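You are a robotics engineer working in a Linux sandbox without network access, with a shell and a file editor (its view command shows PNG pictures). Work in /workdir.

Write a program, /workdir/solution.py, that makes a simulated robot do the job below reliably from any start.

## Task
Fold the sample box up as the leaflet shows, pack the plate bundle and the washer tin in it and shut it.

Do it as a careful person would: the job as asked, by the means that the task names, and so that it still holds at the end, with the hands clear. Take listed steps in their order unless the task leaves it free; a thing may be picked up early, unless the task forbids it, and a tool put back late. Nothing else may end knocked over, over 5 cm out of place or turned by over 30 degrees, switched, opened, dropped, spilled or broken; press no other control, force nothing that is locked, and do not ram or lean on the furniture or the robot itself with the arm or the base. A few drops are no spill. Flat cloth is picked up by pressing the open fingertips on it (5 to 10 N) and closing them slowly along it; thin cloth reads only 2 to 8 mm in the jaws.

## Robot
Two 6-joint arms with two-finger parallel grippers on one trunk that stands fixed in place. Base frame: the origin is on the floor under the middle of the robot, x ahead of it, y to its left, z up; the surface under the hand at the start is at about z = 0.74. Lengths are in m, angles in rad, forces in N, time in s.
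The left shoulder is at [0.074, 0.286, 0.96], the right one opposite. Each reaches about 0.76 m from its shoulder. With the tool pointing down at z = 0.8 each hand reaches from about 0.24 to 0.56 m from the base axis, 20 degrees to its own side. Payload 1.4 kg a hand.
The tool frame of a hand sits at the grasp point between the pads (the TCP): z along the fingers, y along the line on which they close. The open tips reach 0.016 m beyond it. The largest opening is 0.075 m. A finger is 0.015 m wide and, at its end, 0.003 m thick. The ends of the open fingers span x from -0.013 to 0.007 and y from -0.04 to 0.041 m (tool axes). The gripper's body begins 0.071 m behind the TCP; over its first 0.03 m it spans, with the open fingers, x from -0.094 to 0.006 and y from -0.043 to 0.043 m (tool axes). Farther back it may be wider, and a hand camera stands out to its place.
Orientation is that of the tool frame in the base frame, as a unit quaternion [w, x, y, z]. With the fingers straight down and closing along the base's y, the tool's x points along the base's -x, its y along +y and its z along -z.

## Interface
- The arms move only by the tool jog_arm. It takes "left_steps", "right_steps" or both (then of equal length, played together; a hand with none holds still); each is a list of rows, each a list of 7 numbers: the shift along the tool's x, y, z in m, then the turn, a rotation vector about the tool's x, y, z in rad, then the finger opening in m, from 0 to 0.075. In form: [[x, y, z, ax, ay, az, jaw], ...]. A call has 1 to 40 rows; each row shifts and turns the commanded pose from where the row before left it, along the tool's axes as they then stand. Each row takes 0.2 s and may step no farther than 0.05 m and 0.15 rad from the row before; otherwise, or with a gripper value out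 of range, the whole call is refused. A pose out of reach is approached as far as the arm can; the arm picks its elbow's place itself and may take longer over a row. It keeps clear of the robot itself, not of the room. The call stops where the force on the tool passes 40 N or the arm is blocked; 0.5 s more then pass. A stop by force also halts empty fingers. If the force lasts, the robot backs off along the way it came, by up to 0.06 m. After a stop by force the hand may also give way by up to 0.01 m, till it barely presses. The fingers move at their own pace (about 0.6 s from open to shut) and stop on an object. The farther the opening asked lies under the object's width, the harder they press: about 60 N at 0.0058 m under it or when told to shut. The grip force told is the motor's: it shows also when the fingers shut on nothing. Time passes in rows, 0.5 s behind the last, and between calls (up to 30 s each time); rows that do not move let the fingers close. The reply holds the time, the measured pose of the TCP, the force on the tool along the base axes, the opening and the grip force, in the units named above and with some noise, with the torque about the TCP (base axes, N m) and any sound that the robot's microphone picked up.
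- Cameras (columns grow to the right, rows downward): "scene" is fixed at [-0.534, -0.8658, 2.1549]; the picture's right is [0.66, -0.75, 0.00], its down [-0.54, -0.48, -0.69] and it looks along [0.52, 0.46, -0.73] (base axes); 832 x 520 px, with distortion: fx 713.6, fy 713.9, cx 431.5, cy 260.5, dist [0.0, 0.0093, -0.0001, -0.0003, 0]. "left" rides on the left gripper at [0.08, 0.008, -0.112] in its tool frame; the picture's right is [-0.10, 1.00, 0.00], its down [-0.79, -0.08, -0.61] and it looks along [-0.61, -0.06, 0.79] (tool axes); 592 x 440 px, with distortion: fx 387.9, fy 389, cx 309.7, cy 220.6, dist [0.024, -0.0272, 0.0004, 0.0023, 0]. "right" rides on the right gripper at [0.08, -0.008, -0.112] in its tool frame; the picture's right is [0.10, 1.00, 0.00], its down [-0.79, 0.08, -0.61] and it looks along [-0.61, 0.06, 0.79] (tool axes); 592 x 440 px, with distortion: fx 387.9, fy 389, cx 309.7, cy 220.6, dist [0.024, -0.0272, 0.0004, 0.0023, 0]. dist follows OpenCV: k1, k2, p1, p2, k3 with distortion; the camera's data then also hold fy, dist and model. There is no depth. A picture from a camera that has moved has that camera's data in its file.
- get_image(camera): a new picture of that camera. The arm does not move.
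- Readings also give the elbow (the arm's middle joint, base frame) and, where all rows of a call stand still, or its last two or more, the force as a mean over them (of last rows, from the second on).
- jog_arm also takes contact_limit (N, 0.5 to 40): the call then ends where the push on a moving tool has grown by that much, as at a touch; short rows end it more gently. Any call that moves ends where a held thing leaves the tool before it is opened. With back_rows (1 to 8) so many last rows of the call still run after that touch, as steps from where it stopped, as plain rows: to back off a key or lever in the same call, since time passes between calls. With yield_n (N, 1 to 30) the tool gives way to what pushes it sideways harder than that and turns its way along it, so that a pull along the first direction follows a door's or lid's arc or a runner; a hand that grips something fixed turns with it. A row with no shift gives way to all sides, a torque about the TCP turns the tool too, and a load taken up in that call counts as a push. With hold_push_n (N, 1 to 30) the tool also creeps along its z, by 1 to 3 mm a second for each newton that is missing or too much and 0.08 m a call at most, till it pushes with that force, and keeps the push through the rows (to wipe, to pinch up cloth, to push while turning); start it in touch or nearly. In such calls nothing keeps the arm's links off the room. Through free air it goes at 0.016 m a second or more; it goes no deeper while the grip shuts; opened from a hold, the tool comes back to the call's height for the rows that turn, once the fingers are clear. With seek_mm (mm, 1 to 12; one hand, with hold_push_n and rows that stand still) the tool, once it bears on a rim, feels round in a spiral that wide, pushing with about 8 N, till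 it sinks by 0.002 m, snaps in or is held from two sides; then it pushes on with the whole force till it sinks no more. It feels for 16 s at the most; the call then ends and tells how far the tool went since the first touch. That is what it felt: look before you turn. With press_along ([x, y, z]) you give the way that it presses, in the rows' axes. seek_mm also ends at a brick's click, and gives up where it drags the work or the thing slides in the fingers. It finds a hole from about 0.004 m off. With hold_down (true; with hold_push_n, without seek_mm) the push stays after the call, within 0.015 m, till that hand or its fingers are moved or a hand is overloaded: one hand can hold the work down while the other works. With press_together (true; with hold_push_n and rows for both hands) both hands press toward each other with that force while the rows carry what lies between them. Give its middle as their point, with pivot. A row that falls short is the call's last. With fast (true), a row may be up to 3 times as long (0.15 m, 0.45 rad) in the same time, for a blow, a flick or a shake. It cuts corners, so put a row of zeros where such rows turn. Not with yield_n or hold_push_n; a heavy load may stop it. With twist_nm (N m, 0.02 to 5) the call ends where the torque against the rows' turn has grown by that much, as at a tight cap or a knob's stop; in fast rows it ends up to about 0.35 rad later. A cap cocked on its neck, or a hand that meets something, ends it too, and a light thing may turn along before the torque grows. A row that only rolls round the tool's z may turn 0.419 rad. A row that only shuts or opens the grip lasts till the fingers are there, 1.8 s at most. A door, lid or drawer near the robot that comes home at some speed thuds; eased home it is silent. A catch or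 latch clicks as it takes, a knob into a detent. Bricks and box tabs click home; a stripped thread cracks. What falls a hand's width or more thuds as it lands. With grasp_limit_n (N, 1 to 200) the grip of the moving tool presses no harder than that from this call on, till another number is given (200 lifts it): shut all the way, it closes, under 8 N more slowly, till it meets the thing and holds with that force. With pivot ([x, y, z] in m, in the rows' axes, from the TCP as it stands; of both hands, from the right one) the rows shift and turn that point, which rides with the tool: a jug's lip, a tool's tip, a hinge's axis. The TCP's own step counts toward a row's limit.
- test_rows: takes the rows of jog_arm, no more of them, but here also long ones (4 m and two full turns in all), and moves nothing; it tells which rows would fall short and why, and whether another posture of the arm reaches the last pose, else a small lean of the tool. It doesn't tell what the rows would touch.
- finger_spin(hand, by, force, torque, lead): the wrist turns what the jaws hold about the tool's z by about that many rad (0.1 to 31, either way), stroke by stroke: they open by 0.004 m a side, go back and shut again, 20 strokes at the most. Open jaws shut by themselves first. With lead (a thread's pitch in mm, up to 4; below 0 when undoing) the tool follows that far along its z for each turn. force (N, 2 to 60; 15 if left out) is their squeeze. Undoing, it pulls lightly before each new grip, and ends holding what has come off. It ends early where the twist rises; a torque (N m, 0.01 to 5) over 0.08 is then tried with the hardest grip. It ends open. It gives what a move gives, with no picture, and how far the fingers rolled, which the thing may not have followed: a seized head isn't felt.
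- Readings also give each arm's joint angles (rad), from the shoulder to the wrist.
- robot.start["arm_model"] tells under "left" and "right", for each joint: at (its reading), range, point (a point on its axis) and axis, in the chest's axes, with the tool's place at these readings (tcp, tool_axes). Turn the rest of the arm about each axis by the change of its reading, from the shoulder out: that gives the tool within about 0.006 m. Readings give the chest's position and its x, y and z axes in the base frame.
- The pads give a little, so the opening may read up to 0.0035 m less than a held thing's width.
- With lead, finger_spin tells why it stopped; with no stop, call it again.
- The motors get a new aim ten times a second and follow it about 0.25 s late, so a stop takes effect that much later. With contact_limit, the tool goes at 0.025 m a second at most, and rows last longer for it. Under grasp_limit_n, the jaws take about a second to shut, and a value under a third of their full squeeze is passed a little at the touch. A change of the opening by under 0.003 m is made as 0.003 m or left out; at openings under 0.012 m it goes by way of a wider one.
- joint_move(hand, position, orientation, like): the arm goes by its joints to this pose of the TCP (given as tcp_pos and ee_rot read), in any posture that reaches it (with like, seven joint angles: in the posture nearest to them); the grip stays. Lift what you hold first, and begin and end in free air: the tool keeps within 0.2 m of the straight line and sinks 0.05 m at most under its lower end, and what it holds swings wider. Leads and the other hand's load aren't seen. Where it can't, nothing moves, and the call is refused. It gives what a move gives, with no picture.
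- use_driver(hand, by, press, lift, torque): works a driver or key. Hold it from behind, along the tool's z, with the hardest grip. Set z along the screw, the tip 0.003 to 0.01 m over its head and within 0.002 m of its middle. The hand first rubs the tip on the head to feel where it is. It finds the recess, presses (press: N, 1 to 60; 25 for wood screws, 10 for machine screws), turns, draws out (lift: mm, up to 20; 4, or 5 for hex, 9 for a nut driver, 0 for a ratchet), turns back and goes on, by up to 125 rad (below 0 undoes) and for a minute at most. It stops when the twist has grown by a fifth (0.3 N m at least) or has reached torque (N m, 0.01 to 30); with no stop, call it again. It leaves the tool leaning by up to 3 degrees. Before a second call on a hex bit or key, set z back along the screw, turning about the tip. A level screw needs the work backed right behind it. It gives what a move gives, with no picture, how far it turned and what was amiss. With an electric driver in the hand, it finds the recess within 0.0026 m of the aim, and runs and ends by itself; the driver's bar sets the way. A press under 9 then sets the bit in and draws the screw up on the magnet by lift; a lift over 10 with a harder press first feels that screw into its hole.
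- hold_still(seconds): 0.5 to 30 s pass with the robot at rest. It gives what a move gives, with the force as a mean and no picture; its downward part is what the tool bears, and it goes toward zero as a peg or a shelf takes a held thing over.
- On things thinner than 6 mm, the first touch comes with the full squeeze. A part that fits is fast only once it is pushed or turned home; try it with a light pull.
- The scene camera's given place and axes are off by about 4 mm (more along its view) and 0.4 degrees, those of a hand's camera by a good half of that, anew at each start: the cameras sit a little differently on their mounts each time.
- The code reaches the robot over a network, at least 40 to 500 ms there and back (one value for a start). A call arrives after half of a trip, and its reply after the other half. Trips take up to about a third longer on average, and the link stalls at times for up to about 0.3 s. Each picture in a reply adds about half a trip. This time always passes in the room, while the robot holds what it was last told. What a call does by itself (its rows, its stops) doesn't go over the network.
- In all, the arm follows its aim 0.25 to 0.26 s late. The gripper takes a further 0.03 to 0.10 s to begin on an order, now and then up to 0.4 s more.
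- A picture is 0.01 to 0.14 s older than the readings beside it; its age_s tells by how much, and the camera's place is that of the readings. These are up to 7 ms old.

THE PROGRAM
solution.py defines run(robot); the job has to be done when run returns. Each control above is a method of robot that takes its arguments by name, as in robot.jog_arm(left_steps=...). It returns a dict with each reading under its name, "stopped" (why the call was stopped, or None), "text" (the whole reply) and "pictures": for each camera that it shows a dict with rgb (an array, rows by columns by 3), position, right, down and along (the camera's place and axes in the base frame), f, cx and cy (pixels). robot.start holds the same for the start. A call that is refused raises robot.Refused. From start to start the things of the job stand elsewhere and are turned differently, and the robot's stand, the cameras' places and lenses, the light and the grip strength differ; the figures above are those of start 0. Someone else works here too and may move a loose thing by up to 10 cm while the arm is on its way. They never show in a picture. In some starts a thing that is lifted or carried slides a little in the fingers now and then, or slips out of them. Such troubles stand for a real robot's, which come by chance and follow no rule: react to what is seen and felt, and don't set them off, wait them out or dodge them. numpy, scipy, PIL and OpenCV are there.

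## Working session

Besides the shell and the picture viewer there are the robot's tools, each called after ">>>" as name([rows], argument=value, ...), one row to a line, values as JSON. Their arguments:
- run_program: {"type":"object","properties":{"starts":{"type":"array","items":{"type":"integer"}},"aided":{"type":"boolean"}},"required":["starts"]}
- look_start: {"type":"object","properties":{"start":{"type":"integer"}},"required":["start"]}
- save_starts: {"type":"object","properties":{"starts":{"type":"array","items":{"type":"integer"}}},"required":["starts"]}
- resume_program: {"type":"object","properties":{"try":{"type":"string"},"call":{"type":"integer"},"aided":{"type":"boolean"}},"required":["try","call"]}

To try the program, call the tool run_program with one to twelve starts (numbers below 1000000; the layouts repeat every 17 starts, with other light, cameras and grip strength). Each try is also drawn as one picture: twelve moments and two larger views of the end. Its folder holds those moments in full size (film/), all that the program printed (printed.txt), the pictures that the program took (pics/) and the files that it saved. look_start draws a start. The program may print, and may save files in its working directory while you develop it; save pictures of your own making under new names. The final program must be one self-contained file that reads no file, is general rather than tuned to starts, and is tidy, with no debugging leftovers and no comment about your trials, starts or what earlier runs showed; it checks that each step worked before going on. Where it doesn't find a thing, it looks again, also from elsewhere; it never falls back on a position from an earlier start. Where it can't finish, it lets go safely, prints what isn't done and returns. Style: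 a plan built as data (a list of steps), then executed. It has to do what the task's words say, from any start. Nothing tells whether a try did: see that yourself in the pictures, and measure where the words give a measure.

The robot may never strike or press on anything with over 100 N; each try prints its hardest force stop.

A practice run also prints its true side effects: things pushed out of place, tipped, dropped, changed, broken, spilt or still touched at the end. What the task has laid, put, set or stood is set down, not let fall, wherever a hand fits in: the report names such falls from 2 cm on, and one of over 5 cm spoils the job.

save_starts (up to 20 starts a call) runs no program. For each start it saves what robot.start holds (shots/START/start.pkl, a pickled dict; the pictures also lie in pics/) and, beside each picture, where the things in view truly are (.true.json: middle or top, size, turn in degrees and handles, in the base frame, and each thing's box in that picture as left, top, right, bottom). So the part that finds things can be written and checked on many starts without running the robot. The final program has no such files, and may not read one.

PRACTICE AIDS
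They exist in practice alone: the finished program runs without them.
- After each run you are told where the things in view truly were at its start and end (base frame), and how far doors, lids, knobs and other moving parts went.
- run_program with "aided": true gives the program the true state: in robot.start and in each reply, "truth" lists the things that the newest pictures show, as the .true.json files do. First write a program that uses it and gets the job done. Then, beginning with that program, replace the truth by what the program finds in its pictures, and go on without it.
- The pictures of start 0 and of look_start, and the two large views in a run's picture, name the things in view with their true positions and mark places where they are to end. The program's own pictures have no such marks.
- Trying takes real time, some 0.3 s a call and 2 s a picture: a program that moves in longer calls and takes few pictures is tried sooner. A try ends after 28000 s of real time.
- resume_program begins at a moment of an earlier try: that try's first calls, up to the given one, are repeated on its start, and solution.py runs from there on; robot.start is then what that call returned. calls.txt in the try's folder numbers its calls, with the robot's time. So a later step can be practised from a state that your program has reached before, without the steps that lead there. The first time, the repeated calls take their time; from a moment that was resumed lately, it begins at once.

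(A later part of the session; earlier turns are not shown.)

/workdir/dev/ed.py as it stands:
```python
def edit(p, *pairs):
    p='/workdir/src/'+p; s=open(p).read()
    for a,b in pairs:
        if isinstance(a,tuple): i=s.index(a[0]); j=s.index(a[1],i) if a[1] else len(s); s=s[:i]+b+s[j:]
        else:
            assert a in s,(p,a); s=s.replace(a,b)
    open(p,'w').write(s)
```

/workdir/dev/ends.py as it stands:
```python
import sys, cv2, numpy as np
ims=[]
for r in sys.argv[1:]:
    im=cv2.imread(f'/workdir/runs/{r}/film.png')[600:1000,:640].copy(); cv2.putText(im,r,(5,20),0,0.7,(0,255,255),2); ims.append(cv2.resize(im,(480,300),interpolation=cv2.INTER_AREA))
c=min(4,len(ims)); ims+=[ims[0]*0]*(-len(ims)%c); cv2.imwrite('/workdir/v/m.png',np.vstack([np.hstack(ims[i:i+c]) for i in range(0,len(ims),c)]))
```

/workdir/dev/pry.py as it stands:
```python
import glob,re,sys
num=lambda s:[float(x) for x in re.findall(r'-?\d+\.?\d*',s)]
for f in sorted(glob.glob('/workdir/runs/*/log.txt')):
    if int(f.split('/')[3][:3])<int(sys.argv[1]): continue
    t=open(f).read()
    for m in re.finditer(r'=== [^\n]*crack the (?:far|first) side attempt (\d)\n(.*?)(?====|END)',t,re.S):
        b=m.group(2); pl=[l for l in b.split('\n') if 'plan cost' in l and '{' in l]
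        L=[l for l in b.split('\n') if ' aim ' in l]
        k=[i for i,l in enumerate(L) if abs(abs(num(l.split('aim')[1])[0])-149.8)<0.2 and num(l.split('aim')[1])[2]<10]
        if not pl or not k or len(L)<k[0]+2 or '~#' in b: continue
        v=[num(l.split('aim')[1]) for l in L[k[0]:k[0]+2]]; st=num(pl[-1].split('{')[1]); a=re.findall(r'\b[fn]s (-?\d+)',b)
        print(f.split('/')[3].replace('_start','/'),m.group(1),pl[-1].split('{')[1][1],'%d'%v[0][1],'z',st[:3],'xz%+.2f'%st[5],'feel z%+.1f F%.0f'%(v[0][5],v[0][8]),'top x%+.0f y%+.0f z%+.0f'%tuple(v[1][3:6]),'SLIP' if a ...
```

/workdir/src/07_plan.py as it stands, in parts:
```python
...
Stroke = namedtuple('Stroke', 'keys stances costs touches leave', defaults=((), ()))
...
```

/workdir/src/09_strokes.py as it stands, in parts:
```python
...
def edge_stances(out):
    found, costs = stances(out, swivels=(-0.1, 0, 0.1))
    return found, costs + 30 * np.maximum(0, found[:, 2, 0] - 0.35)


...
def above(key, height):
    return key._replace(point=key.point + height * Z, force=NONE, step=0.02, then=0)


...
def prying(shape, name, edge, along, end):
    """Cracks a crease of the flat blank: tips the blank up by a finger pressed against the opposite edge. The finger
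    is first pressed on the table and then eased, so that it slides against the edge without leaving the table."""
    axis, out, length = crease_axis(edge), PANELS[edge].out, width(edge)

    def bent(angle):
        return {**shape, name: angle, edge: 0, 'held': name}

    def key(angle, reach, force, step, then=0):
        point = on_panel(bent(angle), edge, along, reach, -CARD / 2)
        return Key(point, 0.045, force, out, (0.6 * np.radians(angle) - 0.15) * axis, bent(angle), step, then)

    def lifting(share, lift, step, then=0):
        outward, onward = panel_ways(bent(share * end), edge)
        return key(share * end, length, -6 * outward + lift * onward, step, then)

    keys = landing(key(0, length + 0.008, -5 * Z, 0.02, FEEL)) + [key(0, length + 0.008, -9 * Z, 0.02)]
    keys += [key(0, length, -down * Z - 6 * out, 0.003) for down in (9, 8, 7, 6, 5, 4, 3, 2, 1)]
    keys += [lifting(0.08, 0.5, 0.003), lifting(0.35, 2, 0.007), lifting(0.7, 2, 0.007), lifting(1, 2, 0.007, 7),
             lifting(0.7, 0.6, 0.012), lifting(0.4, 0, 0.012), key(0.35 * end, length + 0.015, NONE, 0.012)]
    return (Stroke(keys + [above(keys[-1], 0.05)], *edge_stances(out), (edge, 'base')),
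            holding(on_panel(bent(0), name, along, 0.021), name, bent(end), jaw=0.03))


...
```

```bash
cd /workdir; grep -v "fit #" runs/119_start42/log.txt | grep -v " l aim" | cut -c1-150
```

```text
    plan cost 1.4 option 2 of 4 {'r': ([0.0, -0.48, -0.88], [0.0, 0.88, -0.48]), 'l': ([0.11, 0.37, -0.92], [0.26, 0.88, 0.39])} at [394.3  99.4] 0.9s
=== want 0 1.4272502471452828
      #59 r aim [149.8   0.    0.9] miss [ 0.5 -1.8  3.2] F [-0.1  0.5  9. ] w45.0
      #60 r aim [133.3   0.   67.5] miss [-3.2  6.7 -2.5] F [ 6.2  2.5 -0.7] w45.6
      #61 r aim [149.8   0.   70.9] miss [-0.2 -0.2 -0.8] F [ 0.4 -0.6 -1. ] w45.0
    plan cost 1.8 option 3 of 4 {'r': ([0.06, -0.64, -0.76], [-0.08, 0.76, -0.64]), 'l': ([0.08, 0.28, -0.96], [0.27, 0.92, 0.3])} at [394.4  99. ] 0.
=== want 1 1.799386553647227
      #67 r aim [149.8 -30.    1.3] miss [ 0.7 -2.4  3.4] F [ 1.1 -0.1  7.1] w45.0
      #68 r aim [133.3 -30.   68.1] miss [-1.6  3.7 -1.9] F [ 6.2 -0.3 -0.5] w45.6
      #69 r aim [149.8 -30.   71.3] miss [-0.7 -0.3  0.6] F [ 0.3  0.3 -1. ] w45.0
    plan cost 1.2 option 2 of 4 {'r': ([-0.05, -0.48, -0.88], [0.09, 0.87, -0.48]), 'l': ([0.08, 0.28, -0.96], [0.27, 0.92, 0.3])} at [395.1  99.6] 0.
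=== want -1 1.21909262271726
      #75 r aim [149.8   0.    1. ] miss [-0.9 -0.8  3.2] F [ 0.8 -0.5  8.4] w45.0
      #76 r aim [133.3   0.   67.5] miss [-49.2  -5.1   9.3] F [ 0.1 -0.1 -0.3] w45.0
      #77 r aim [149.8   0.   71. ] miss [-2.7  0.6 -1.6] F [ 0.4  0.4 -0.2] w45.0
    plan cost 1.5 option 2 of 4 {'r': ([0.0, -0.48, -0.88], [0.0, 0.88, -0.48]), 'l': ([0.11, 0.37, -0.92], [0.26, 0.88, 0.39])} at [394.7  99.6] 0.8s
=== want 0 1.4541659226208254
      #83 r aim [149.8   0.    0.9] miss [ 1.  -2.9  3.2] F [0.3 0.4 8.9] w45.0
      #84 r aim [133.3  -0.   67.5] miss [-1.3  4.5 -1.8] F [6.6 2.8 0. ] w45.6
      #85 r aim [149.8   0.   70.9] miss [ 1.9 -0.2 -2. ] F [-0.5  0.5 -0.4] w45.0
    plan cost 1.5 option 3 of 4 {'r': ([0.06, -0.64, -0.76], [-0.08, 0.76, -0.64]), 'l': ([0.08, 0.28, -0.96], [0.27, 0.92, 0.3])} at [395.6  99.2] 0.
=== want 1 1.482589623015399
      #91 r aim [149.8 -30.    1.3] miss [ 1.5 -0.1  3.4] F [ 0.1  3.3 10.8] w45.0
      #92 r aim [133.3 -30.   68. ] miss [-0.4  6.5 -6.1] F [ 4.7  1.  -1.3] w45.6
      #93 r aim [149.8 -30.   71.3] miss [ 1.4 -1.2 -1.4] F [ 0.9  0.5 -0.8] w45.0
    plan cost 1.1 option 2 of 4 {'r': ([-0.05, -0.48, -0.88], [0.09, 0.87, -0.48]), 'l': ([0.08, 0.28, -0.96], [0.27, 0.92, 0.3])} at [395.9  99.5] 0.
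=== want -1 1.1283356167120946
      #99 r aim [149.8   0.    1. ] miss [ 1.7 -1.2  2.6] F [0.1 1.4 9. ] w45.0
      #100 r aim [133.3   0.   66.9] miss [-48.9  -5.6   8.3] F [-0.5 -1.  -0.9] w45.0
      #101 r aim [149.8   0.   71. ] miss [-2.5  2.  -2.2] F [ 0.3 -0.4  0.6] w45.0
```

```bash
cd /workdir; cat > /tmp/e.py <<'EOF'
from ed import edit
edit('09_strokes.py',
("""    is first pressed on the table and then eased, so that it slides against the edge without leaving the table.\"\"\"
""", """    is first pressed on the table and then eased, so that it slides against the edge without leaving the table.
    Its lowest corner has to lead, or it rides over the edge.\"\"\"
"""),
("""    return (Stroke(keys + [above(keys[-1], 0.05)], *edge_stances(out), (edge, 'base')),
""", """    found, costs = edge_stances(out)
    trailing = np.maximum(0, -found[:, 2, 0] * (found[:, :, 0] @ out))
    return (Stroke(keys + [above(keys[-1], 0.05)], found, costs + 400 * trailing, (edge, 'base')),
"""))
EOF
cd dev; PYTHONPATH=$PYTHONPATH:. python3 /tmp/e.py; cd ..; cat dev/full.py; dev/mk.sh dev/wrap.py dev/full.py; cat dev/sm.sh
```

```text
def run(robot): dev_run(robot)
2464 solution.py
#!/bin/bash
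# only the eventful steps: retries, failures, mismatches
for r in "$@"; do echo -n "--- $r"; grep -E '^===|^[a-z].*: |!!|\*\*|^END|Trace|Error' /workdir/runs/$r/log.txt | awk '/^ +[a-z]+ -?[0-9]/{s="";for(i=1;i<NF;i+=2) if($(i+1)~/!!/) s=s" "$i" "$(i+1); printf " {%s}", s; next} /^===/{sub(/^=== /,""); sub(/ attempt 0/,""); gsub(/ the /," "); printf "\n%s", $0; next} {sub(/^ */,""); sub(/^[a-z ]*: /,""); printf " | %s", substr($0,1,90)}' | sed -E 's/ \| \*\* #[0-9]+ heard: click, click$//' | grep -E 'attempt|\||\{' | sed '1s/^/\n/'; echo; done | grep .
```

>>> run_program(starts=[100,101,102,103,104,105,106,107,108,109])

```text
start 100: the program ran to its end; ended at 1554 s after 508 calls; force stops 0; side effects: none; picture: runs/120_start100/film.png
truly, at the start (base frame, m): sample box middle [0.326, 0.072, 0.741], turned -3.0 degrees; sample box inside top [0.326, 0.074, 0.743], turned -3.0 degrees; washer tin middle [0.406, -0.211, 0.748], turned -77.0 degrees; sample box back wall middle [0.332, 0.181, 0.741], turned to -0.0 degrees (shut 90.0, open 0.0); sample box left side middle [0.212, 0.079, 0.741], turned to -0.0 degrees (shut 90.0, open 0.0); sample box right side middle [0.44, 0.065, 0.741], turned to -0.0 degrees (shut 90.0, open 0.0); sample box front wall middle [0.32, -0.037, 0.741], turned to -0.0 degrees (shut 90.0, open 0.0); sample box left back ear middle [0.218, 0.186, 0.741], turned to 0.0 degrees (shut 90.0, open 0.0); sample box right back ear middle [0.446, 0.173, 0.741], turned to 0.0 degrees (shut 90.0, open 0.0); sample box inner wall middle [0.316, -0.098, 0.741], turned to 0.0 degrees (shut 90.0, open 0.0); sample box wall top middle [0.318, -0.068, 0.741], turned to -0.0 degrees (shut 90.0, open 0.0); sample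 box left front ear middle [0.206, -0.029, 0.741], turned to -0.0 degrees (shut 90.0, open 0.0); sample box right front ear middle [0.433, -0.042, 0.741], turned to -0.0 degrees (shut 90.0, open 0.0); sample box lid middle [0.338, 0.285, 0.741], turned to 0.0 degrees (shut 90.0, open 0.0); folding leaflet middle [0.588, 0.147, 0.873], turned -96.0 degrees; sample box left lid wing middle [0.235, 0.294, 0.741], turned to 0.0 degrees (shut 90.0, open 0.0)
truly, at the end (base frame, m): sample box middle [0.37, -0.042, 0.741], turned -1.0 degrees; folded work shirt middle [0.34, 0.646, 0.769], turned -89.0 degrees; sample box wall top middle [0.369, -0.121, 0.797], turned to 89.0 degrees (shut 90.0, open 0.0); sample box front wall middle [0.369, -0.124, 0.769], turned to 89.5 degrees (shut 90.0, open 0.0); sample box inner wall middle [0.369, -0.117, 0.769], turned to 90.2 degrees (shut 90.0, open 0.0); ear defenders middle [-0.05, -0.75, 1.001], turned 170.0 degrees; sample box lid flap middle [0.369, -0.112, 0.767], turned to 85.2 degrees (shut 90.0, open 0.0)
truly, parts that move: sample box back wall turns from 90 (shut) to 0 (open) degrees: -0 at the start, -3.6 to 90.5 on the way, 87.9 at the end; sample box left side turns from 90 (shut) to 0 (open) degrees: -0 at the start, -0 to 139.2 on the way, 90.1 at the end; sample box right side turns from 90 (shut) to 0 (open) degrees: -0 at the start, -0 to 145.4 on the way, 90.5 at the end; sample box front wall turns from 90 (shut) to 0 (open) degrees: -0 at the start, -0.2 to 90.5 on the way, 89.5 at the end; sample box left back ear turns from 90 (shut) to 0 (open) degrees: 0 at the start, -9.2 to 158.1 on the way, 89.5 at the end; sample box right back ear turns from 90 (shut) to 0 (open) degrees: 0 at the start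, -20.7 to 156 on the way, 89.5 at the end; sample box inner wall turns from 90 (shut) to 0 (open) degrees: 0 at the start, 0 to 108.7 on the way, 90.2 at the end; sample box wall top turns from 90 (shut) to 0 (open) degrees: -0 at the start, -0 to 96.9 on the way, 89 at the end
END None

start 101: the program ran to its end; ended at 1140 s after 402 calls; force stops 0; side effects: none; picture: runs/120_start101/film.png
truly, at the start (base frame, m): sample box middle [0.391, 0.214, 0.741], turned 158.0 degrees; plate bundle middle [0.325, -0.231, 0.748], turned 177.0 degrees; sample box inside top [0.391, 0.212, 0.743], turned 158.0 degrees; washer tin middle [0.478, -0.208, 0.748], turned -114.0 degrees; sample box back wall middle [0.351, 0.113, 0.741], turned to -0.0 degrees (shut 90.0, open 0.0); sample box right back ear middle [0.246, 0.157, 0.741], turned to 0.0 degrees (shut 90.0, open 0.0); sample box right side middle [0.286, 0.257, 0.741], turned to -0.0 degrees (shut 90.0, open 0.0); sample box left back ear middle [0.457, 0.072, 0.741], turned to 0.0 degrees (shut 90.0, open 0.0); sample box left side middle [0.497, 0.171, 0.741], turned to -0.0 degrees (shut 90.0, open 0.0); sample box lid middle [0.312, 0.016, 0.741], turned to -0.0 degrees (shut 90.0, open 0.0); sample box front wall middle [0.432, 0.315, 0.741], turned to -0.0 degrees (shut 90.0, open 0.0); sample box right lid wing middle [0.215, 0.052, 0.741], turned to 0.0 degrees (shut 90.0, open 0.0); sample box left lid wing middle [0.406, -0.026, 0.741], turned to 0.0 degrees (shut 90.0, open 0.0); sample box right front ear middle [0.326, 0.356, 0.741], turned to -0.0 degrees (shut 90.0, open 0.0); sample box wall top middle [0.444, 0.344, 0.741], turned to -0.0 degrees (shut 90.0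, open 0.0); sample box left front ear middle [0.537, 0.271, 0.741], turned to -0.0 degrees (shut 90.0, open 0.0)
truly, at the end (base frame, m): folded work shirt middle [0.44, 0.596, 0.769], turned -89.0 degrees; sample box wall top middle [0.392, 0.178, 0.797], turned to 89.7 degrees (shut 90.0, open 0.0); sample box front wall middle [0.391, 0.181, 0.769], turned to 89.5 degrees (shut 90.0, open 0.0)
truly, parts that move: sample box back wall turns from 90 (shut) to 0 (open) degrees: -0 at the start, -2.8 to 90.4 on the way, 87.9 at the end; sample box right back ear turns from 90 (shut) to 0 (open) degrees: 0 at the start, -8.7 to 151.9 on the way, 89.5 at the end; sample box right side turns from 90 (shut) to 0 (open) degrees: -0 at the start, -0 to 140.4 on the way, 89.7 at the end; sample box left back ear turns from 90 (shut) to 0 (open) degrees: 0 at the start, -11.5 to 151 on the way, 89.6 at the end; sample box left side turns from 90 (shut) to 0 (open) degrees: -0 at the start, -0 to 141.7 on the way, 89.7 at the end; sample box lid turns from 90 (shut) to 0 (open) degrees: -0 at the start, -1.3 to 94.6 on the way, 94.6 at the end; sample box front wall turns from 90 (shut) to 0 (open) degrees: -0 at the start, -0.1 to 90.5 on the way, 89.5 at the end; sample box right lid wing turns from 90 (shut) to 0 (open) degrees: 0 at the start, 0 to 161.4 on the way, 95.7 at the end
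END None

start 102: the program ran to its end; ended at 1057 s after 364 calls; force stops 0; side effects: none; picture: runs/120_start102/film.png
truly, at the start (base frame, m): sample box middle [0.324, 0.105, 0.741], turned -174.0 degrees; plate bundle middle [0.347, -0.306, 0.748], turned -33.0 degrees; sample box inside top [0.325, 0.103, 0.743], turned -174.0 degrees; washer tin middle [0.473, -0.294, 0.748], turned -116.0 degrees; sample box back wall middle [0.337, -0.003, 0.741], turned to -0.0 degrees (shut 90.0, open 0.0); sample box right side middle [0.211, 0.092, 0.741], turned to -0.0 degrees (shut 90.0, open 0.0); sample box front wall middle [0.312, 0.214, 0.741], turned to -0.0 degrees (shut 90.0, open 0.0); sample box left side middle [0.438, 0.118, 0.741], turned to -0.0 degrees (shut 90.0, open 0.0); sample box right back ear middle [0.223, -0.015, 0.741], turned to 0.0 degrees (shut 90.0, open 0.0); sample box wall top middle [0.309, 0.244, 0.741], turned to -0.0 degrees (shut 90.0, open 0.0); sample box left back ear middle [0.45, 0.011, 0.741], turned to 0.0 degrees (shut 90.0, open 0.0); sample box right front ear middle [0.199, 0.199, 0.741], turned to -0.0 degrees (shut 90.0, open 0.0); sample box left front ear middle [0.426, 0.225, 0.741], turned to -0.0 degrees (shut 90.0, open 0.0); sample box inner wall middle [0.305, 0.275, 0.741], turned to 0.0 degrees (shut 90.0, open 0.0); sample box lid middle [0.348, -0.107, 0.741], turned to 0.0 degrees (shut 90.0, open 0.0); sample box right lid wing middle [0.246, -0.122, 0.741], turned to 0.0 degrees (shut 90.0, open 0.0)
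truly, at the end (base frame, m): sample box middle [0.388, 0.14, 0.741], turned -180.0 degrees; folded work shirt middle [0.39, 0.546, 0.769], turned -89.0 degrees; folded work shirt middle [0.407, 0.551, 0.749], turned -91.0 degrees; sample box wall top middle [0.387, 0.219, 0.797], turned to 89.4 degrees (shut 90.0, open 0.0); sample box right front ear middle [0.33, 0.218, 0.769], turned to 89.6 degrees (shut 90.0, open 0.0); sample box front wall middle [0.387, 0.222, 0.769], turned to 89.5 degrees (shut 90.0, open 0.0); sample box lid flap middle [0.387, 0.21, 0.767], turned to 85.3 degrees (shut 90.0, open 0.0); sample box lid middle [0.388, 0.133, 0.793], turned to 94.5 degrees (shut 90.0, open 0.0); sample box right side middle [0.301, 0.139, 0.769], turned to 89.7 degrees (shut 90.0, open 0.0); sample box right lid wing middle [0.31, 0.135, 0.772], turned to 102.2 degrees (shut 90.0, open 0.0); sample box left side middle [0.475, 0.14, 0.769], turned to 89.7 degrees (shut 90.0, open 0.0)
truly, parts that move: sample box back wall turns from 90 (shut) to 0 (open) degrees: -0 at the start, -1.9 to 90.4 on the way, 87.9 at the end; sample box right side turns from 90 (shut) to 0 (open) degrees: -0 at the start, -0.1 to 140.9 on the way, 89.7 at the end; sample box front wall turns from 90 (shut) to 0 (open) degrees: -0 at the start, -0.1 to 90.5 on the way, 89.5 at the end; sample box left side turns from 90 (shut) to 0 (open) degrees: -0 at the start, -0 to 142.8 on the way, 89.7 at the end; sample box right back ear turns from 90 (shut) to 0 (open) degrees: 0 at the start, -9.9 to 158.3 on the way, 89.5 at the end; sample box wall top turns from 90 (shut) to 0 (open) degrees: -0 at the start, -0 to 96.6 on the way, 89.4 at the end; sample box left back ear turns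 from 90 (shut) to 0 (open) degrees: 0 at the start, -14 to 152.6 on the way, 89.6 at the end; sample box right front ear turns from 90 (shut) to 0 (open) degrees: -0 at the start, -9.7 to 156.8 on the way, 89.6 at the end
END None

start 103: the program ran to its end; ended at 1148 s after 356 calls; force stops 1, the hardest at 40 N; side effects: none; picture: runs/120_start103/film.png
truly, at the start (base frame, m): sample box middle [0.411, 0.174, 0.741], turned 177.0 degrees; plate bundle middle [0.301, -0.339, 0.748], turned 134.0 degrees; sample box inside top [0.411, 0.172, 0.743], turned 177.0 degrees; washer tin middle [0.417, -0.276, 0.748], turned -96.0 degrees; sample box right back ear middle [0.292, 0.072, 0.741], turned to 0.0 degrees (shut 90.0, open 0.0); sample box right side middle [0.297, 0.179, 0.741], turned to -0.0 degrees (shut 90.0, open 0.0); sample box back wall middle [0.406, 0.065, 0.741], turned to -0.0 degrees (shut 90.0, open 0.0); sample box right lid wing middle [0.298, -0.038, 0.741], turned to 0.0 degrees (shut 90.0, open 0.0); sample box lid middle [0.401, -0.039, 0.741], turned to 0.0 degrees (shut 90.0, open 0.0); sample box right front ear middle [0.302, 0.287, 0.741], turned to -0.0 degrees (shut 90.0, open 0.0); sample box lid flap middle [0.396, -0.138, 0.741], turned to 0.0 degrees (shut 90.0, open 0.0); sample box front wall middle [0.416, 0.283, 0.741], turned to -0.0 degrees (shut 90.0, open 0.0); sample box left back ear middle [0.52, 0.062, 0.741], turned to 0.0 degrees (shut 90.0, open 0.0); sample box left side middle [0.525, 0.169, 0.741], turned to -0.0 degrees (shut 90.0, open 0.0); sample box wall top middle [0.417, 0.314, 0.741], turned to -0.0 degrees (shut 90.0, open 0.0); sample box left lid wing middle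 [0.504, -0.047, 0.741], turned to 0.0 degrees (shut 90.0, open 0.0)
truly, at the end (base frame, m): folded work shirt middle [0.39, 0.546, 0.769], turned -89.0 degrees; sample box wall top middle [0.402, 0.177, 0.797], turned to 89.6 degrees (shut 90.0, open 0.0); sample box front wall middle [0.402, 0.18, 0.769], turned to 89.5 degrees (shut 90.0, open 0.0)
truly, parts that move: sample box right back ear turns from 90 (shut) to 0 (open) degrees: 0 at the start, -6.8 to 159.9 on the way, 89.5 at the end; sample box right side turns from 90 (shut) to 0 (open) degrees: -0 at the start, -0 to 138 on the way, 89.9 at the end; sample box back wall turns from 90 (shut) to 0 (open) degrees: -0 at the start, -3.4 to 90.4 on the way, 87.9 at the end; sample box right lid wing turns from 90 (shut) to 0 (open) degrees: 0 at the start, 0 to 172 on the way, 102.4 at the end; sample box lid turns from 90 (shut) to 0 (open) degrees: 0 at the start, -1.3 to 94.6 on the way, 94.6 at the end; sample box right front ear turns from 90 (shut) to 0 (open) degrees: -0 at the start, -6.9 to 156.9 on the way, 89.6 at the end; sample box lid flap turns from 90 (shut) to 0 (open) degrees: 0 at the start, 0 to 118.5 on the way, 85.2 at the end; sample box front wall turns from 90 (shut) to 0 (open) degrees: -0 at the start, -0.1 to 90.5 on the way, 89.5 at the end
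END None

start 104: the program ran to its end; ended at 1091 s after 378 calls; force stops 0; side effects: none; picture: runs/120_start104/film.png
truly, at the start (base frame, m): sample box middle [0.455, 0.213, 0.741], turned -158.0 degrees; plate bundle middle [0.398, -0.156, 0.748], turned -54.0 degrees; sample box inside top [0.456, 0.211, 0.743], turned -158.0 degrees; washer tin middle [0.525, -0.202, 0.748], turned -101.0 degrees; sample box right side middle [0.349, 0.171, 0.741], turned to -0.0 degrees (shut 90.0, open 0.0); sample box right front ear middle [0.31, 0.271, 0.741], turned to -0.0 degrees (shut 90.0, open 0.0); sample box right back ear middle [0.389, 0.071, 0.741], turned to 0.0 degrees (shut 90.0, open 0.0); sample box front wall middle [0.415, 0.315, 0.741], turned to -0.0 degrees (shut 90.0, open 0.0); sample box back wall middle [0.495, 0.111, 0.741], turned to -0.0 degrees (shut 90.0, open 0.0); sample box wall top middle [0.404, 0.343, 0.741], turned to -0.0 degrees (shut 90.0, open 0.0); sample box right lid wing middle [0.439, -0.026, 0.741], turned to 0.0 degrees (shut 90.0, open 0.0); sample box inner wall middle [0.392, 0.372, 0.741], turned to -0.0 degrees (shut 90.0, open 0.0); sample box lid middle [0.534, 0.015, 0.741], turned to 0.0 degrees (shut 90.0, open 0.0); sample box left side middle [0.561, 0.255, 0.741], turned to -0.0 degrees (shut 90.0, open 0.0); sample box left front ear middle [0.522, 0.355, 0.741], turned to -0.0 degrees (shut 90.0, open 0.0); sample box left back ear middle [0.601, 0.155, 0.741], turned to 0.0 degrees (shut 90.0, open 0.0)
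truly, at the end (base frame, m): sample box middle [0.387, 0.097, 0.741], turned -178.0 degrees; folded work shirt middle [0.49, 0.646, 0.769], turned -89.0 degrees; folded work shirt middle [0.507, 0.651, 0.749], turned -91.0 degrees; sample box wall top middle [0.385, 0.175, 0.797], turned to 90.0 degrees (shut 90.0, open 0.0); sample box front wall middle [0.385, 0.179, 0.769], turned to 89.5 degrees (shut 90.0, open 0.0); sample box inner wall middle [0.385, 0.171, 0.769], turned to 89.2 degrees (shut 90.0, open 0.0)
truly, parts that move: sample box right side turns from 90 (shut) to 0 (open) degrees: -0 at the start, -0.1 to 138.8 on the way, 89.9 at the end; sample box right front ear turns from 90 (shut) to 0 (open) degrees: -0 at the start, -6 to 158 on the way, 89.6 at the end; sample box right back ear turns from 90 (shut) to 0 (open) degrees: 0 at the start, -6.2 to 154.7 on the way, 89.5 at the end; sample box front wall turns from 90 (shut) to 0 (open) degrees: -0 at the start, -0.1 to 90.5 on the way, 89.5 at the end; sample box back wall turns from 90 (shut) to 0 (open) degrees: -0 at the start, -3.4 to 90.4 on the way, 87.9 at the end; sample box wall top turns from 90 (shut) to 0 (open) degrees: -0 at the start, -0 to 96.5 on the way, 90 at the end; sample box right lid wing turns from 90 (shut) to 0 (open) degrees: 0 at the start, 0 to 172 on the way, 102.1 at the end; sample box inner wall turns from 90 (shut) to 0 (open) degrees: -0 at the start, -0 to 107.7 on the way, 89.2 at the end
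END None

start 105: the program ran to its end; ended at 1039 s after 358 calls; force stops 0; side effects: none; picture: runs/120_start105/film.png
truly, at the start (base frame, m): sample box middle [0.407, -0.065, 0.741], turned 42.0 degrees; plate bundle middle [0.365, -0.323, 0.748], turned 16.0 degrees; sample box inside top [0.406, -0.063, 0.743], turned 42.0 degrees; washer tin middle [0.517, -0.332, 0.748], turned -102.0 degrees; folded work shirt middle [0.44, 0.496, 0.769], turned -89.0 degrees; folded work shirt middle [0.457, 0.501, 0.749], turned -91.0 degrees; sample box right lid wing middle [0.337, 0.165, 0.741], turned to 0.0 degrees (shut 90.0, open 0.0); sample box lid flap middle [0.196, 0.166, 0.741], turned to 0.0 degrees (shut 90.0, open 0.0); sample box lid middle [0.263, 0.093, 0.741], turned to -0.0 degrees (shut 90.0, open 0.0); sample box right back ear middle [0.419, 0.092, 0.741], turned to 0.0 degrees (shut 90.0, open 0.0); sample box back wall middle [0.333, 0.016, 0.741], turned to -0.0 degrees (shut 90.0, open 0.0); sample box left lid wing middle [0.185, 0.025, 0.741], turned to 0.0 degrees (shut 90.0, open 0.0); top tool cabinet drawer middle [-0.15, -0.767, 0.872], slid to 0.0 (shut 0.0, open 0.375); sample box left front ear middle [0.396, -0.221, 0.741], turned to -0.0 degrees (shut 90.0, open 0.0)
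truly, at the end (base frame, m): sample box middle [0.409, -0.094, 0.741], turned 0.0 degrees; folded work shirt middle [0.44, 0.496, 0.769], turned -89.0 degrees; folded work shirt middle [0.457, 0.501, 0.749], turned -91.0 degrees; sample box wall top middle [0.409, -0.172, 0.797], turned to 89.5 degrees (shut 90.0, open 0.0); sample box front wall middle [0.409, -0.176, 0.769], turned to 89.5 degrees (shut 90.0, open 0.0); sample box inner wall middle [0.409, -0.168, 0.769], turned to 89.8 degrees (shut 90.0, open 0.0)
truly, parts that move: sample box right lid wing turns from 90 (shut) to 0 (open) degrees: 0 at the start, -0.1 to 172 on the way, 102.4 at the end; sample box lid flap turns from 90 (shut) to 0 (open) degrees: 0 at the start, 0 to 119.9 on the way, 85.2 at the end; sample box lid turns from 90 (shut) to 0 (open) degrees: -0 at the start, -1.2 to 94.6 on the way, 94.6 at the end; sample box right back ear turns from 90 (shut) to 0 (open) degrees: 0 at the start, -10.6 to 152 on the way, 89.5 at the end; sample box back wall turns from 90 (shut) to 0 (open) degrees: -0 at the start, -3.1 to 90.4 on the way, 87.9 at the end; sample box left lid wing turns from 90 (shut) to 0 (open) degrees: 0 at the start, 0 to 169.5 on the way, 100.6 at the end; top tool cabinet drawer slides from 0 (shut) to 375 (open) mm: 0 at the start, 0 to 0 on the way, 0 at the end; sample box left front ear turns from 90 (shut) to 0 (open) degrees: -0 at the start, -10.4 to 154.1 on the way, 89.6 at the end
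END None

start 106: the program ran to its end; ended at 1099 s after 369 calls; force stops 0; side effects: none; picture: runs/120_start106/film.png
truly, at the start (base frame, m): sample box middle [0.444, 0.135, 0.741], turned 153.0 degrees; plate bundle middle [0.378, -0.208, 0.748], turned 41.0 degrees; sample box inside top [0.444, 0.134, 0.743], turned 153.0 degrees; washer tin middle [0.493, -0.244, 0.748], turned -82.0 degrees; folded work shirt middle [0.49, 0.596, 0.769], turned -89.0 degrees; folded work shirt middle [0.507, 0.601, 0.749], turned -91.0 degrees; sample box right front ear middle [0.391, 0.283, 0.741], turned to -0.0 degrees (shut 90.0, open 0.0); sample box inner wall middle [0.521, 0.288, 0.741], turned to -0.0 degrees (shut 90.0, open 0.0); sample box wall top middle [0.507, 0.261, 0.741], turned to -0.0 degrees (shut 90.0, open 0.0); sample box front wall middle [0.493, 0.233, 0.741], turned to -0.0 degrees (shut 90.0, open 0.0); sample box right side middle [0.342, 0.187, 0.741], turned to -0.0 degrees (shut 90.0, open 0.0); top tool cabinet drawer middle [-0.1, -0.667, 0.872], slid to 0.0 (shut 0.0, open 0.375); sample box left front ear middle [0.594, 0.18, 0.741], turned to -0.0 degrees (shut 90.0, open 0.0); sample box right back ear middle [0.294, 0.091, 0.741], turned to 0.0 degrees (shut 90.0, open 0.0)
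truly, at the end (base frame, m): sample box middle [0.392, 0.09, 0.741], turned 179.0 degrees; folded work shirt middle [0.49, 0.596, 0.769], turned -89.0 degrees; folded work shirt middle [0.507, 0.601, 0.749], turned -91.0 degrees; sample box wall top middle [0.393, 0.169, 0.797], turned to 89.4 degrees (shut 90.0, open 0.0); sample box front wall middle [0.393, 0.172, 0.769], turned to 89.5 degrees (shut 90.0, open 0.0); sample box inner wall middle [0.393, 0.165, 0.769], turned to 89.9 degrees (shut 90.0, open 0.0)
truly, parts that move: sample box right front ear turns from 90 (shut) to 0 (open) degrees: -0 at the start, -6.6 to 152.7 on the way, 89.6 at the end; sample box inner wall turns from 90 (shut) to 0 (open) degrees: -0 at the start, -0 to 108.2 on the way, 89.9 at the end; sample box wall top turns from 90 (shut) to 0 (open) degrees: -0 at the start, -0 to 96.6 on the way, 89.4 at the end; sample box front wall turns from 90 (shut) to 0 (open) degrees: -0 at the start, -0.1 to 90.5 on the way, 89.5 at the end; sample box right side turns from 90 (shut) to 0 (open) degrees: -0 at the start, -0.1 to 139.1 on the way, 89.8 at the end; top tool cabinet drawer slides from 0 (shut) to 375 (open) mm: 0 at the start, 0 to 0 on the way, 0 at the end; sample box left front ear turns from 90 (shut) to 0 (open) degrees: -0 at the start, -14.4 to 156.7 on the way, 89.6 at the end; sample box right back ear turns from 90 (shut) to 0 (open) degrees: 0 at the start, -6.7 to 153.8 on the way, 89.5 at the end
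END None

start 107: the program ran to its end; ended at 1090 s after 370 calls; force stops 0; side effects: none; picture: runs/120_start107/film.png
truly, at the start (base frame, m): sample box middle [0.5, 0.199, 0.741], turned 161.0 degrees; plate bundle middle [0.408, -0.218, 0.748], turned 44.0 degrees; sample box inside top [0.5, 0.198, 0.743], turned 161.0 degrees; washer tin middle [0.5, -0.203, 0.748], turned -92.0 degrees; sample box right front ear middle [0.427, 0.338, 0.741], turned to -0.0 degrees (shut 90.0, open 0.0); ear defenders middle [0.1, -0.8, 1.001], turned 170.0 degrees; folded work shirt middle [0.49, 0.596, 0.769], turned -89.0 degrees; sample box right side middle [0.392, 0.236, 0.741], turned to -0.0 degrees (shut 90.0, open 0.0); folded work shirt middle [0.507, 0.601, 0.749], turned -91.0 degrees; sample box inner wall middle [0.555, 0.361, 0.741], turned to 0.0 degrees (shut 90.0, open 0.0); sample box wall top middle [0.545, 0.332, 0.741], turned to -0.0 degrees (shut 90.0, open 0.0); sample box front wall middle [0.535, 0.303, 0.741], turned to -0.0 degrees (shut 90.0, open 0.0); safety goggles middle [-0.1, -0.7, 0.997], turned -170.0 degrees; sample box right back ear middle [0.357, 0.134, 0.741], turned to 0.0 degrees (shut 90.0, open 0.0); top tool cabinet drawer middle [-0.1, -0.667, 0.872], slid to 0.0 (shut 0.0, open 0.375)
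truly, at the end (base frame, m): sample box middle [0.391, 0.09, 0.741], turned 179.0 degrees; folded work shirt middle [0.49, 0.596, 0.769], turned -89.0 degrees; ear defenders middle [0.1, -0.8, 1.001], turned 170.0 degrees; sample box wall top middle [0.392, 0.168, 0.797], turned to 89.8 degrees (shut 90.0, open 0.0); sample box front wall middle [0.392, 0.172, 0.769], turned to 89.5 degrees (shut 90.0, open 0.0); sample box lid flap middle [0.392, 0.16, 0.767], turned to 85.2 degrees (shut 90.0, open 0.0)
truly, parts that move: sample box right front ear turns from 90 (shut) to 0 (open) degrees: -0 at the start, -1 to 158.8 on the way, 89.6 at the end; sample box right side turns from 90 (shut) to 0 (open) degrees: -0 at the start, -0.1 to 139.7 on the way, 89.7 at the end; sample box inner wall turns from 90 (shut) to 0 (open) degrees: 0 at the start, 0 to 108.7 on the way, 89.4 at the end; sample box wall top turns from 90 (shut) to 0 (open) degrees: -0 at the start, -0 to 96.2 on the way, 89.8 at the end; sample box front wall turns from 90 (shut) to 0 (open) degrees: -0 at the start, -0.1 to 90.5 on the way, 89.5 at the end; sample box right back ear turns from 90 (shut) to 0 (open) degrees: 0 at the start, -7.4 to 154.2 on the way, 89.5 at the end; top tool cabinet drawer slides from 0 (shut) to 375 (open) mm: 0 at the start, 0 to 0 on the way, 0 at the end; sample box right lid wing turns from 90 (shut) to 0 (open) degrees: 0 at the start, -0.1 to 172 on the way, 102.1 at the end
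END None

start 108: the program ran to its end; ended at 1195 s after 409 calls; force stops 0; side effects: none; picture: runs/120_start108/film.png
truly, at the start (base frame, m): sample box middle [0.387, 0.093, 0.741], turned 145.0 degrees; plate bundle middle [0.295, -0.389, 0.748], turned 17.0 degrees; sample box inside top [0.386, 0.092, 0.743], turned 145.0 degrees; washer tin middle [0.393, -0.365, 0.748], turned -52.0 degrees; folded work shirt middle [0.39, 0.496, 0.769], turned -89.0 degrees; folded work shirt middle [0.407, 0.501, 0.749], turned -91.0 degrees; sample box right front ear middle [0.357, 0.247, 0.741], turned to -0.0 degrees (shut 90.0, open 0.0); sample box left lid wing middle [0.346, -0.143, 0.741], turned to 0.0 degrees (shut 90.0, open 0.0); sample box lid flap middle [0.206, -0.161, 0.741], turned to 0.0 degrees (shut 90.0, open 0.0); sample box right side middle [0.294, 0.16, 0.741], turned to -0.0 degrees (shut 90.0, open 0.0); sample box inner wall middle [0.486, 0.233, 0.741], turned to -0.0 degrees (shut 90.0, open 0.0); sample box wall top middle [0.469, 0.208, 0.741], turned to -0.0 degrees (shut 90.0, open 0.0); sample box lid middle [0.264, -0.08, 0.741], turned to -0.0 degrees (shut 90.0, open 0.0); sample box front wall middle [0.451, 0.183, 0.741], turned to -0.0 degrees (shut 90.0, open 0.0); sample box left back ear middle [0.418, -0.06, 0.741], turned to 0.0 degrees (shut 90.0, open 0.0); sample box right lid wing middle [0.178, -0.023, 0.741], turned to 0.0 degrees (shut 90.0, open 0.0)
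truly, at the end (base frame, m): folded work shirt middle [0.39, 0.496, 0.769], turned -89.0 degrees; folded work shirt middle [0.407, 0.501, 0.749], turned -91.0 degrees; sample box wall top middle [0.412, 0.14, 0.797], turned to 89.9 degrees (shut 90.0, open 0.0); sample box front wall middle [0.412, 0.143, 0.769], turned to 89.5 degrees (shut 90.0, open 0.0); blue work shirt middle [0.738, -0.437, 0.788], its own corners (two of the hem, then the upper outer ends) [[0.644, -0.446, 0.748], [0.748, -0.418, 0.746], [0.657, -0.566, 0.756], [0.669, -0.378, 0.745]], the middle of its top edge [0.848, -0.47, 0.748], 12% lying open; sample box lid flap middle [0.413, 0.131, 0.767], turned to 85.2 degrees (shut 90.0, open 0.0)
truly, parts that move: sample box right front ear turns from 90 (shut) to 0 (open) degrees: -0 at the start, -7.6 to 155 on the way, 89.6 at the end; sample box left lid wing turns from 90 (shut) to 0 (open) degrees: 0 at the start, 0 to 172 on the way, 102.3 at the end; sample box lid flap turns from 90 (shut) to 0 (open) degrees: 0 at the start, 0 to 112.3 on the way, 85.2 at the end; sample box right side turns from 90 (shut) to 0 (open) degrees: -0 at the start, -0 to 138.3 on the way, 89.7 at the end; sample box inner wall turns from 90 (shut) to 0 (open) degrees: -0 at the start, -0 to 108 on the way, 89.4 at the end; sample box wall top turns from 90 (shut) to 0 (open) degrees: -0 at the start, -0 to 96.8 on the way, 89.9 at the end; sample box lid turns from 90 (shut) to 0 (open) degrees: -0 at the start, -2.5 to 94.6 on the way, 94.6 at the end; sample box front wall turns from 90 (shut) to 0 (open) degrees: -0 at the start, -0.1 to 90.5 on the way, 89.5 at the end
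END None

start 109: the program ran to its end; ended at 1189 s after 377 calls; force stops 1, the hardest at 40 N; side effects: none; picture: runs/120_start109/film.png
truly, at the start (base frame, m): sample box middle [0.271, 0.124, 0.741], turned -152.0 degrees; plate bundle middle [0.288, -0.235, 0.748], turned -9.0 degrees; sample box inside top [0.272, 0.122, 0.743], turned -152.0 degrees; washer tin middle [0.407, -0.251, 0.748], turned -107.0 degrees; sample box left side middle [0.372, 0.178, 0.741], turned to -0.0 degrees (shut 90.0, open 0.0); sample box back wall middle [0.322, 0.027, 0.741], turned to -0.0 degrees (shut 90.0, open 0.0); sample box front wall middle [0.219, 0.22, 0.741], turned to -0.0 degrees (shut 90.0, open 0.0); sample box left back ear middle [0.422, 0.083, 0.741], turned to 0.0 degrees (shut 90.0, open 0.0); sample box left front ear middle [0.321, 0.272, 0.741], turned to -0.0 degrees (shut 90.0, open 0.0); sample box right side middle [0.17, 0.07, 0.741], turned to -0.0 degrees (shut 90.0, open 0.0); sample box wall top middle [0.205, 0.248, 0.741], turned to -0.0 degrees (shut 90.0, open 0.0); sample box right lid wing middle [0.282, -0.116, 0.741], turned to 0.0 degrees (shut 90.0, open 0.0); sample box right back ear middle [0.221, -0.025, 0.741], turned to 0.0 degrees (shut 90.0, open 0.0); sample box inner wall middle [0.191, 0.274, 0.741], turned to -0.0 degrees (shut 90.0, open 0.0); sample box lid middle [0.371, -0.064, 0.741], turned to 0.0 degrees (shut 90.0, open 0.0); sample box lid flap middle [0.418, -0.152, 0.741], turned to 0.0 degrees (shut 90.0, open 0.0)
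truly, at the end (base frame, m): sample box middle [0.387, 0.104, 0.741], turned -175.0 degrees; folded work shirt middle [0.34, 0.596, 0.769], turned -89.0 degrees; sample box wall top middle [0.38, 0.182, 0.797], turned to 90.3 degrees (shut 90.0, open 0.0); sample box front wall middle [0.38, 0.185, 0.769], turned to 89.5 degrees (shut 90.0, open 0.0); sample box lid middle [0.388, 0.097, 0.793], turned to 94.5 degrees (shut 90.0, open 0.0); blue work shirt middle [0.689, -0.338, 0.788], its own corners (two of the hem, then the upper outer ends) [[0.595, -0.347, 0.748], [0.699, -0.319, 0.746], [0.609, -0.468, 0.756], [0.62, -0.279, 0.745]], the middle of its top edge [0.8, -0.37, 0.748], 12% lying open
truly, parts that move: sample box left side turns from 90 (shut) to 0 (open) degrees: -0 at the start, -0.1 to 142.2 on the way, 89.7 at the end; sample box back wall turns from 90 (shut) to 0 (open) degrees: -0 at the start, -2.6 to 90.4 on the way, 87.9 at the end; sample box front wall turns from 90 (shut) to 0 (open) degrees: -0 at the start, -0.1 to 90.5 on the way, 89.5 at the end; sample box left back ear turns from 90 (shut) to 0 (open) degrees: 0 at the start, -12.6 to 150.2 on the way, 89.6 at the end; sample box left front ear turns from 90 (shut) to 0 (open) degrees: -0 at the start, -12.4 to 153.5 on the way, 89.6 at the end; sample box right side turns from 90 (shut) to 0 (open) degrees: -0 at the start, -0.2 to 140.9 on the way, 89.7 at the end; sample box wall top turns from 90 (shut) to 0 (open) degrees: -0 at the start, -0 to 96.6 on the way, 90.3 at the end; sample box right lid wing turns from 90 (shut) to 0 (open) degrees: 0 at the start, 0 to 172 on the way, 102.3 at the end
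END None
```

```bash
cd /workdir; dev/sm.sh $(cd runs; ls -d 120_*); python3 dev/pry.py 120 | cut -c1-110; python3 dev/ends.py $(cd runs; ls -d 120_*)
```

```text
--- 120_start100
#177 485s turn far back ear in attempt 1
#209 595s turn near back ear in attempt 1
#495 1517s shut lid | END None 1554s
--- 120_start101
#38 62s move washer tin aside | the fingers missed the washer tin
#53 84s move washer tin aside attempt 1 | the washer tin is not where it was
#62 95s move washer tin aside attempt 2
#279 725s crack flap attempt 1
#390 1107s shut lid | END None 1140s
--- 120_start102
#63 145s crack first side attempt 1
#158 438s crack front wall | !! #163 stopped in row 15 (right hand): the held thing left the tool; the commanded pose i
#173 482s crack front wall attempt 1
#296 905s pack plate bundle | !! #304 stopped in row 9 (right hand): the held thing left the tool; the commanded pose is | ** #304 heard: thud | an arm was stopped: stopped in row 9 (right hand): the held thing left the tool; the comma
#312 931s pack plate bundle attempt 1
#352 1023s shut lid | END None 1057s
--- 120_start103
#167 502s roll front wall over | !! #177 stopped in row 13 (left hand): the held thing left the tool; the commanded pose is
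#248 801s fold near wing in | !! #254 stopped in row 8 (right hand): the force on the tool passed its limit at 40 N (the | an arm was stopped: stopped in row 8 (right hand): the force on the tool passed its limit 
#269 852s fold near wing in attempt 1
#343 1106s shut lid | END None 1148s
--- 120_start104
#365 1056s shut lid | END None 1091s
--- 120_start105
#79 163s slide blank into reach attempt 1
#342 992s shut lid | END None 1039s
--- 120_start106
#234 648s crack flap attempt 1
#350 1044s shut lid | END None 1099s
--- 120_start107
#243 665s crack flap attempt 1
#358 1056s shut lid | END None 1090s
--- 120_start108
#59 110s slide blank into reach attempt 1
#80 177s crack first side attempt 1
#178 476s crack front wall | !! #183 stopped in row 15 (right hand): the held thing left the tool; the commanded pose i
#193 518s crack front wall attempt 1
#271 742s crack flap attempt 1
#358 1068s pack plate bundle attempt 1
#396 1160s shut lid | END None 1195s
--- 120_start109
#99 242s crack first side attempt 1
#272 853s fold near wing in | !! #278 stopped in row 8 (right hand): the force on the tool passed its limit at 40 N (the | an arm was stopped: stopped in row 8 (right hand): the force on the tool passed its limit 
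#293 907s fold near wing in attempt 1
#365 1152s shut lid | END None 1189s
120/100 0 l -30 z [-0.06, -0.64, -0.76] xz-0.64 feel z+2.9 F8 top x-1 y+1 z-1  36
120/101 0 r -30 z [0.0, -0.64, -0.76] xz-0.64 feel z+3.3 F7 top x-6 y+5 z-5  15
120/102 0 r -30 z [0.0, -0.64, -0.76] xz-0.64 feel z+2.2 F6 top x-31 y+11 z-13 SLIP 8
120/102 1 r 0 z [0.0, -0.64, -0.76] xz-0.64 feel z+2.3 F7 top x-4 y+4 z-7  17
120/103 0 r 0 z [0.0, -0.64, -0.76] xz-0.64 feel z+3.4 F11 top x-1 y+3 z-7  16
120/104 0 l 0 z [0.0, 0.3, -0.96] xz+0.30 feel z+0.8 F7 top x+3 y+2 z+1  17
120/105 0 l 0 z [0.0, -0.56, -0.83] xz-0.56 feel z+2.6 F10 top x-2 y+5 z-5  15
120/106 0 l 0 z [-0.06, 0.64, -0.76] xz-0.64 feel z+0.6 F7 top x+1 y-1 z-0  18
120/107 0 l 0 z [-0.06, 0.64, -0.76] xz-0.64 feel z+1.5 F7 top x+2 y+0 z-1  18
120/108 0 r -30 z [0.0, -0.64, -0.76] xz-0.64 feel z+4.3 F7 top x-3 y+6 z-7  8
120/108 1 r -30 z [0.0, -0.64, -0.76] xz-0.64 feel z+4.4 F8 top x-4 y+6 z-10  16
120/109 0 r 0 z [0.0, -0.64, -0.76] xz-0.64 feel z+2.9 F8 top x-32 y+7 z-12 SLIP 8
120/109 1 r 0 z [0.06, -0.64, -0.76] xz-0.64 feel z+2.3 F10 top x-2 y+2 z-8  17
```

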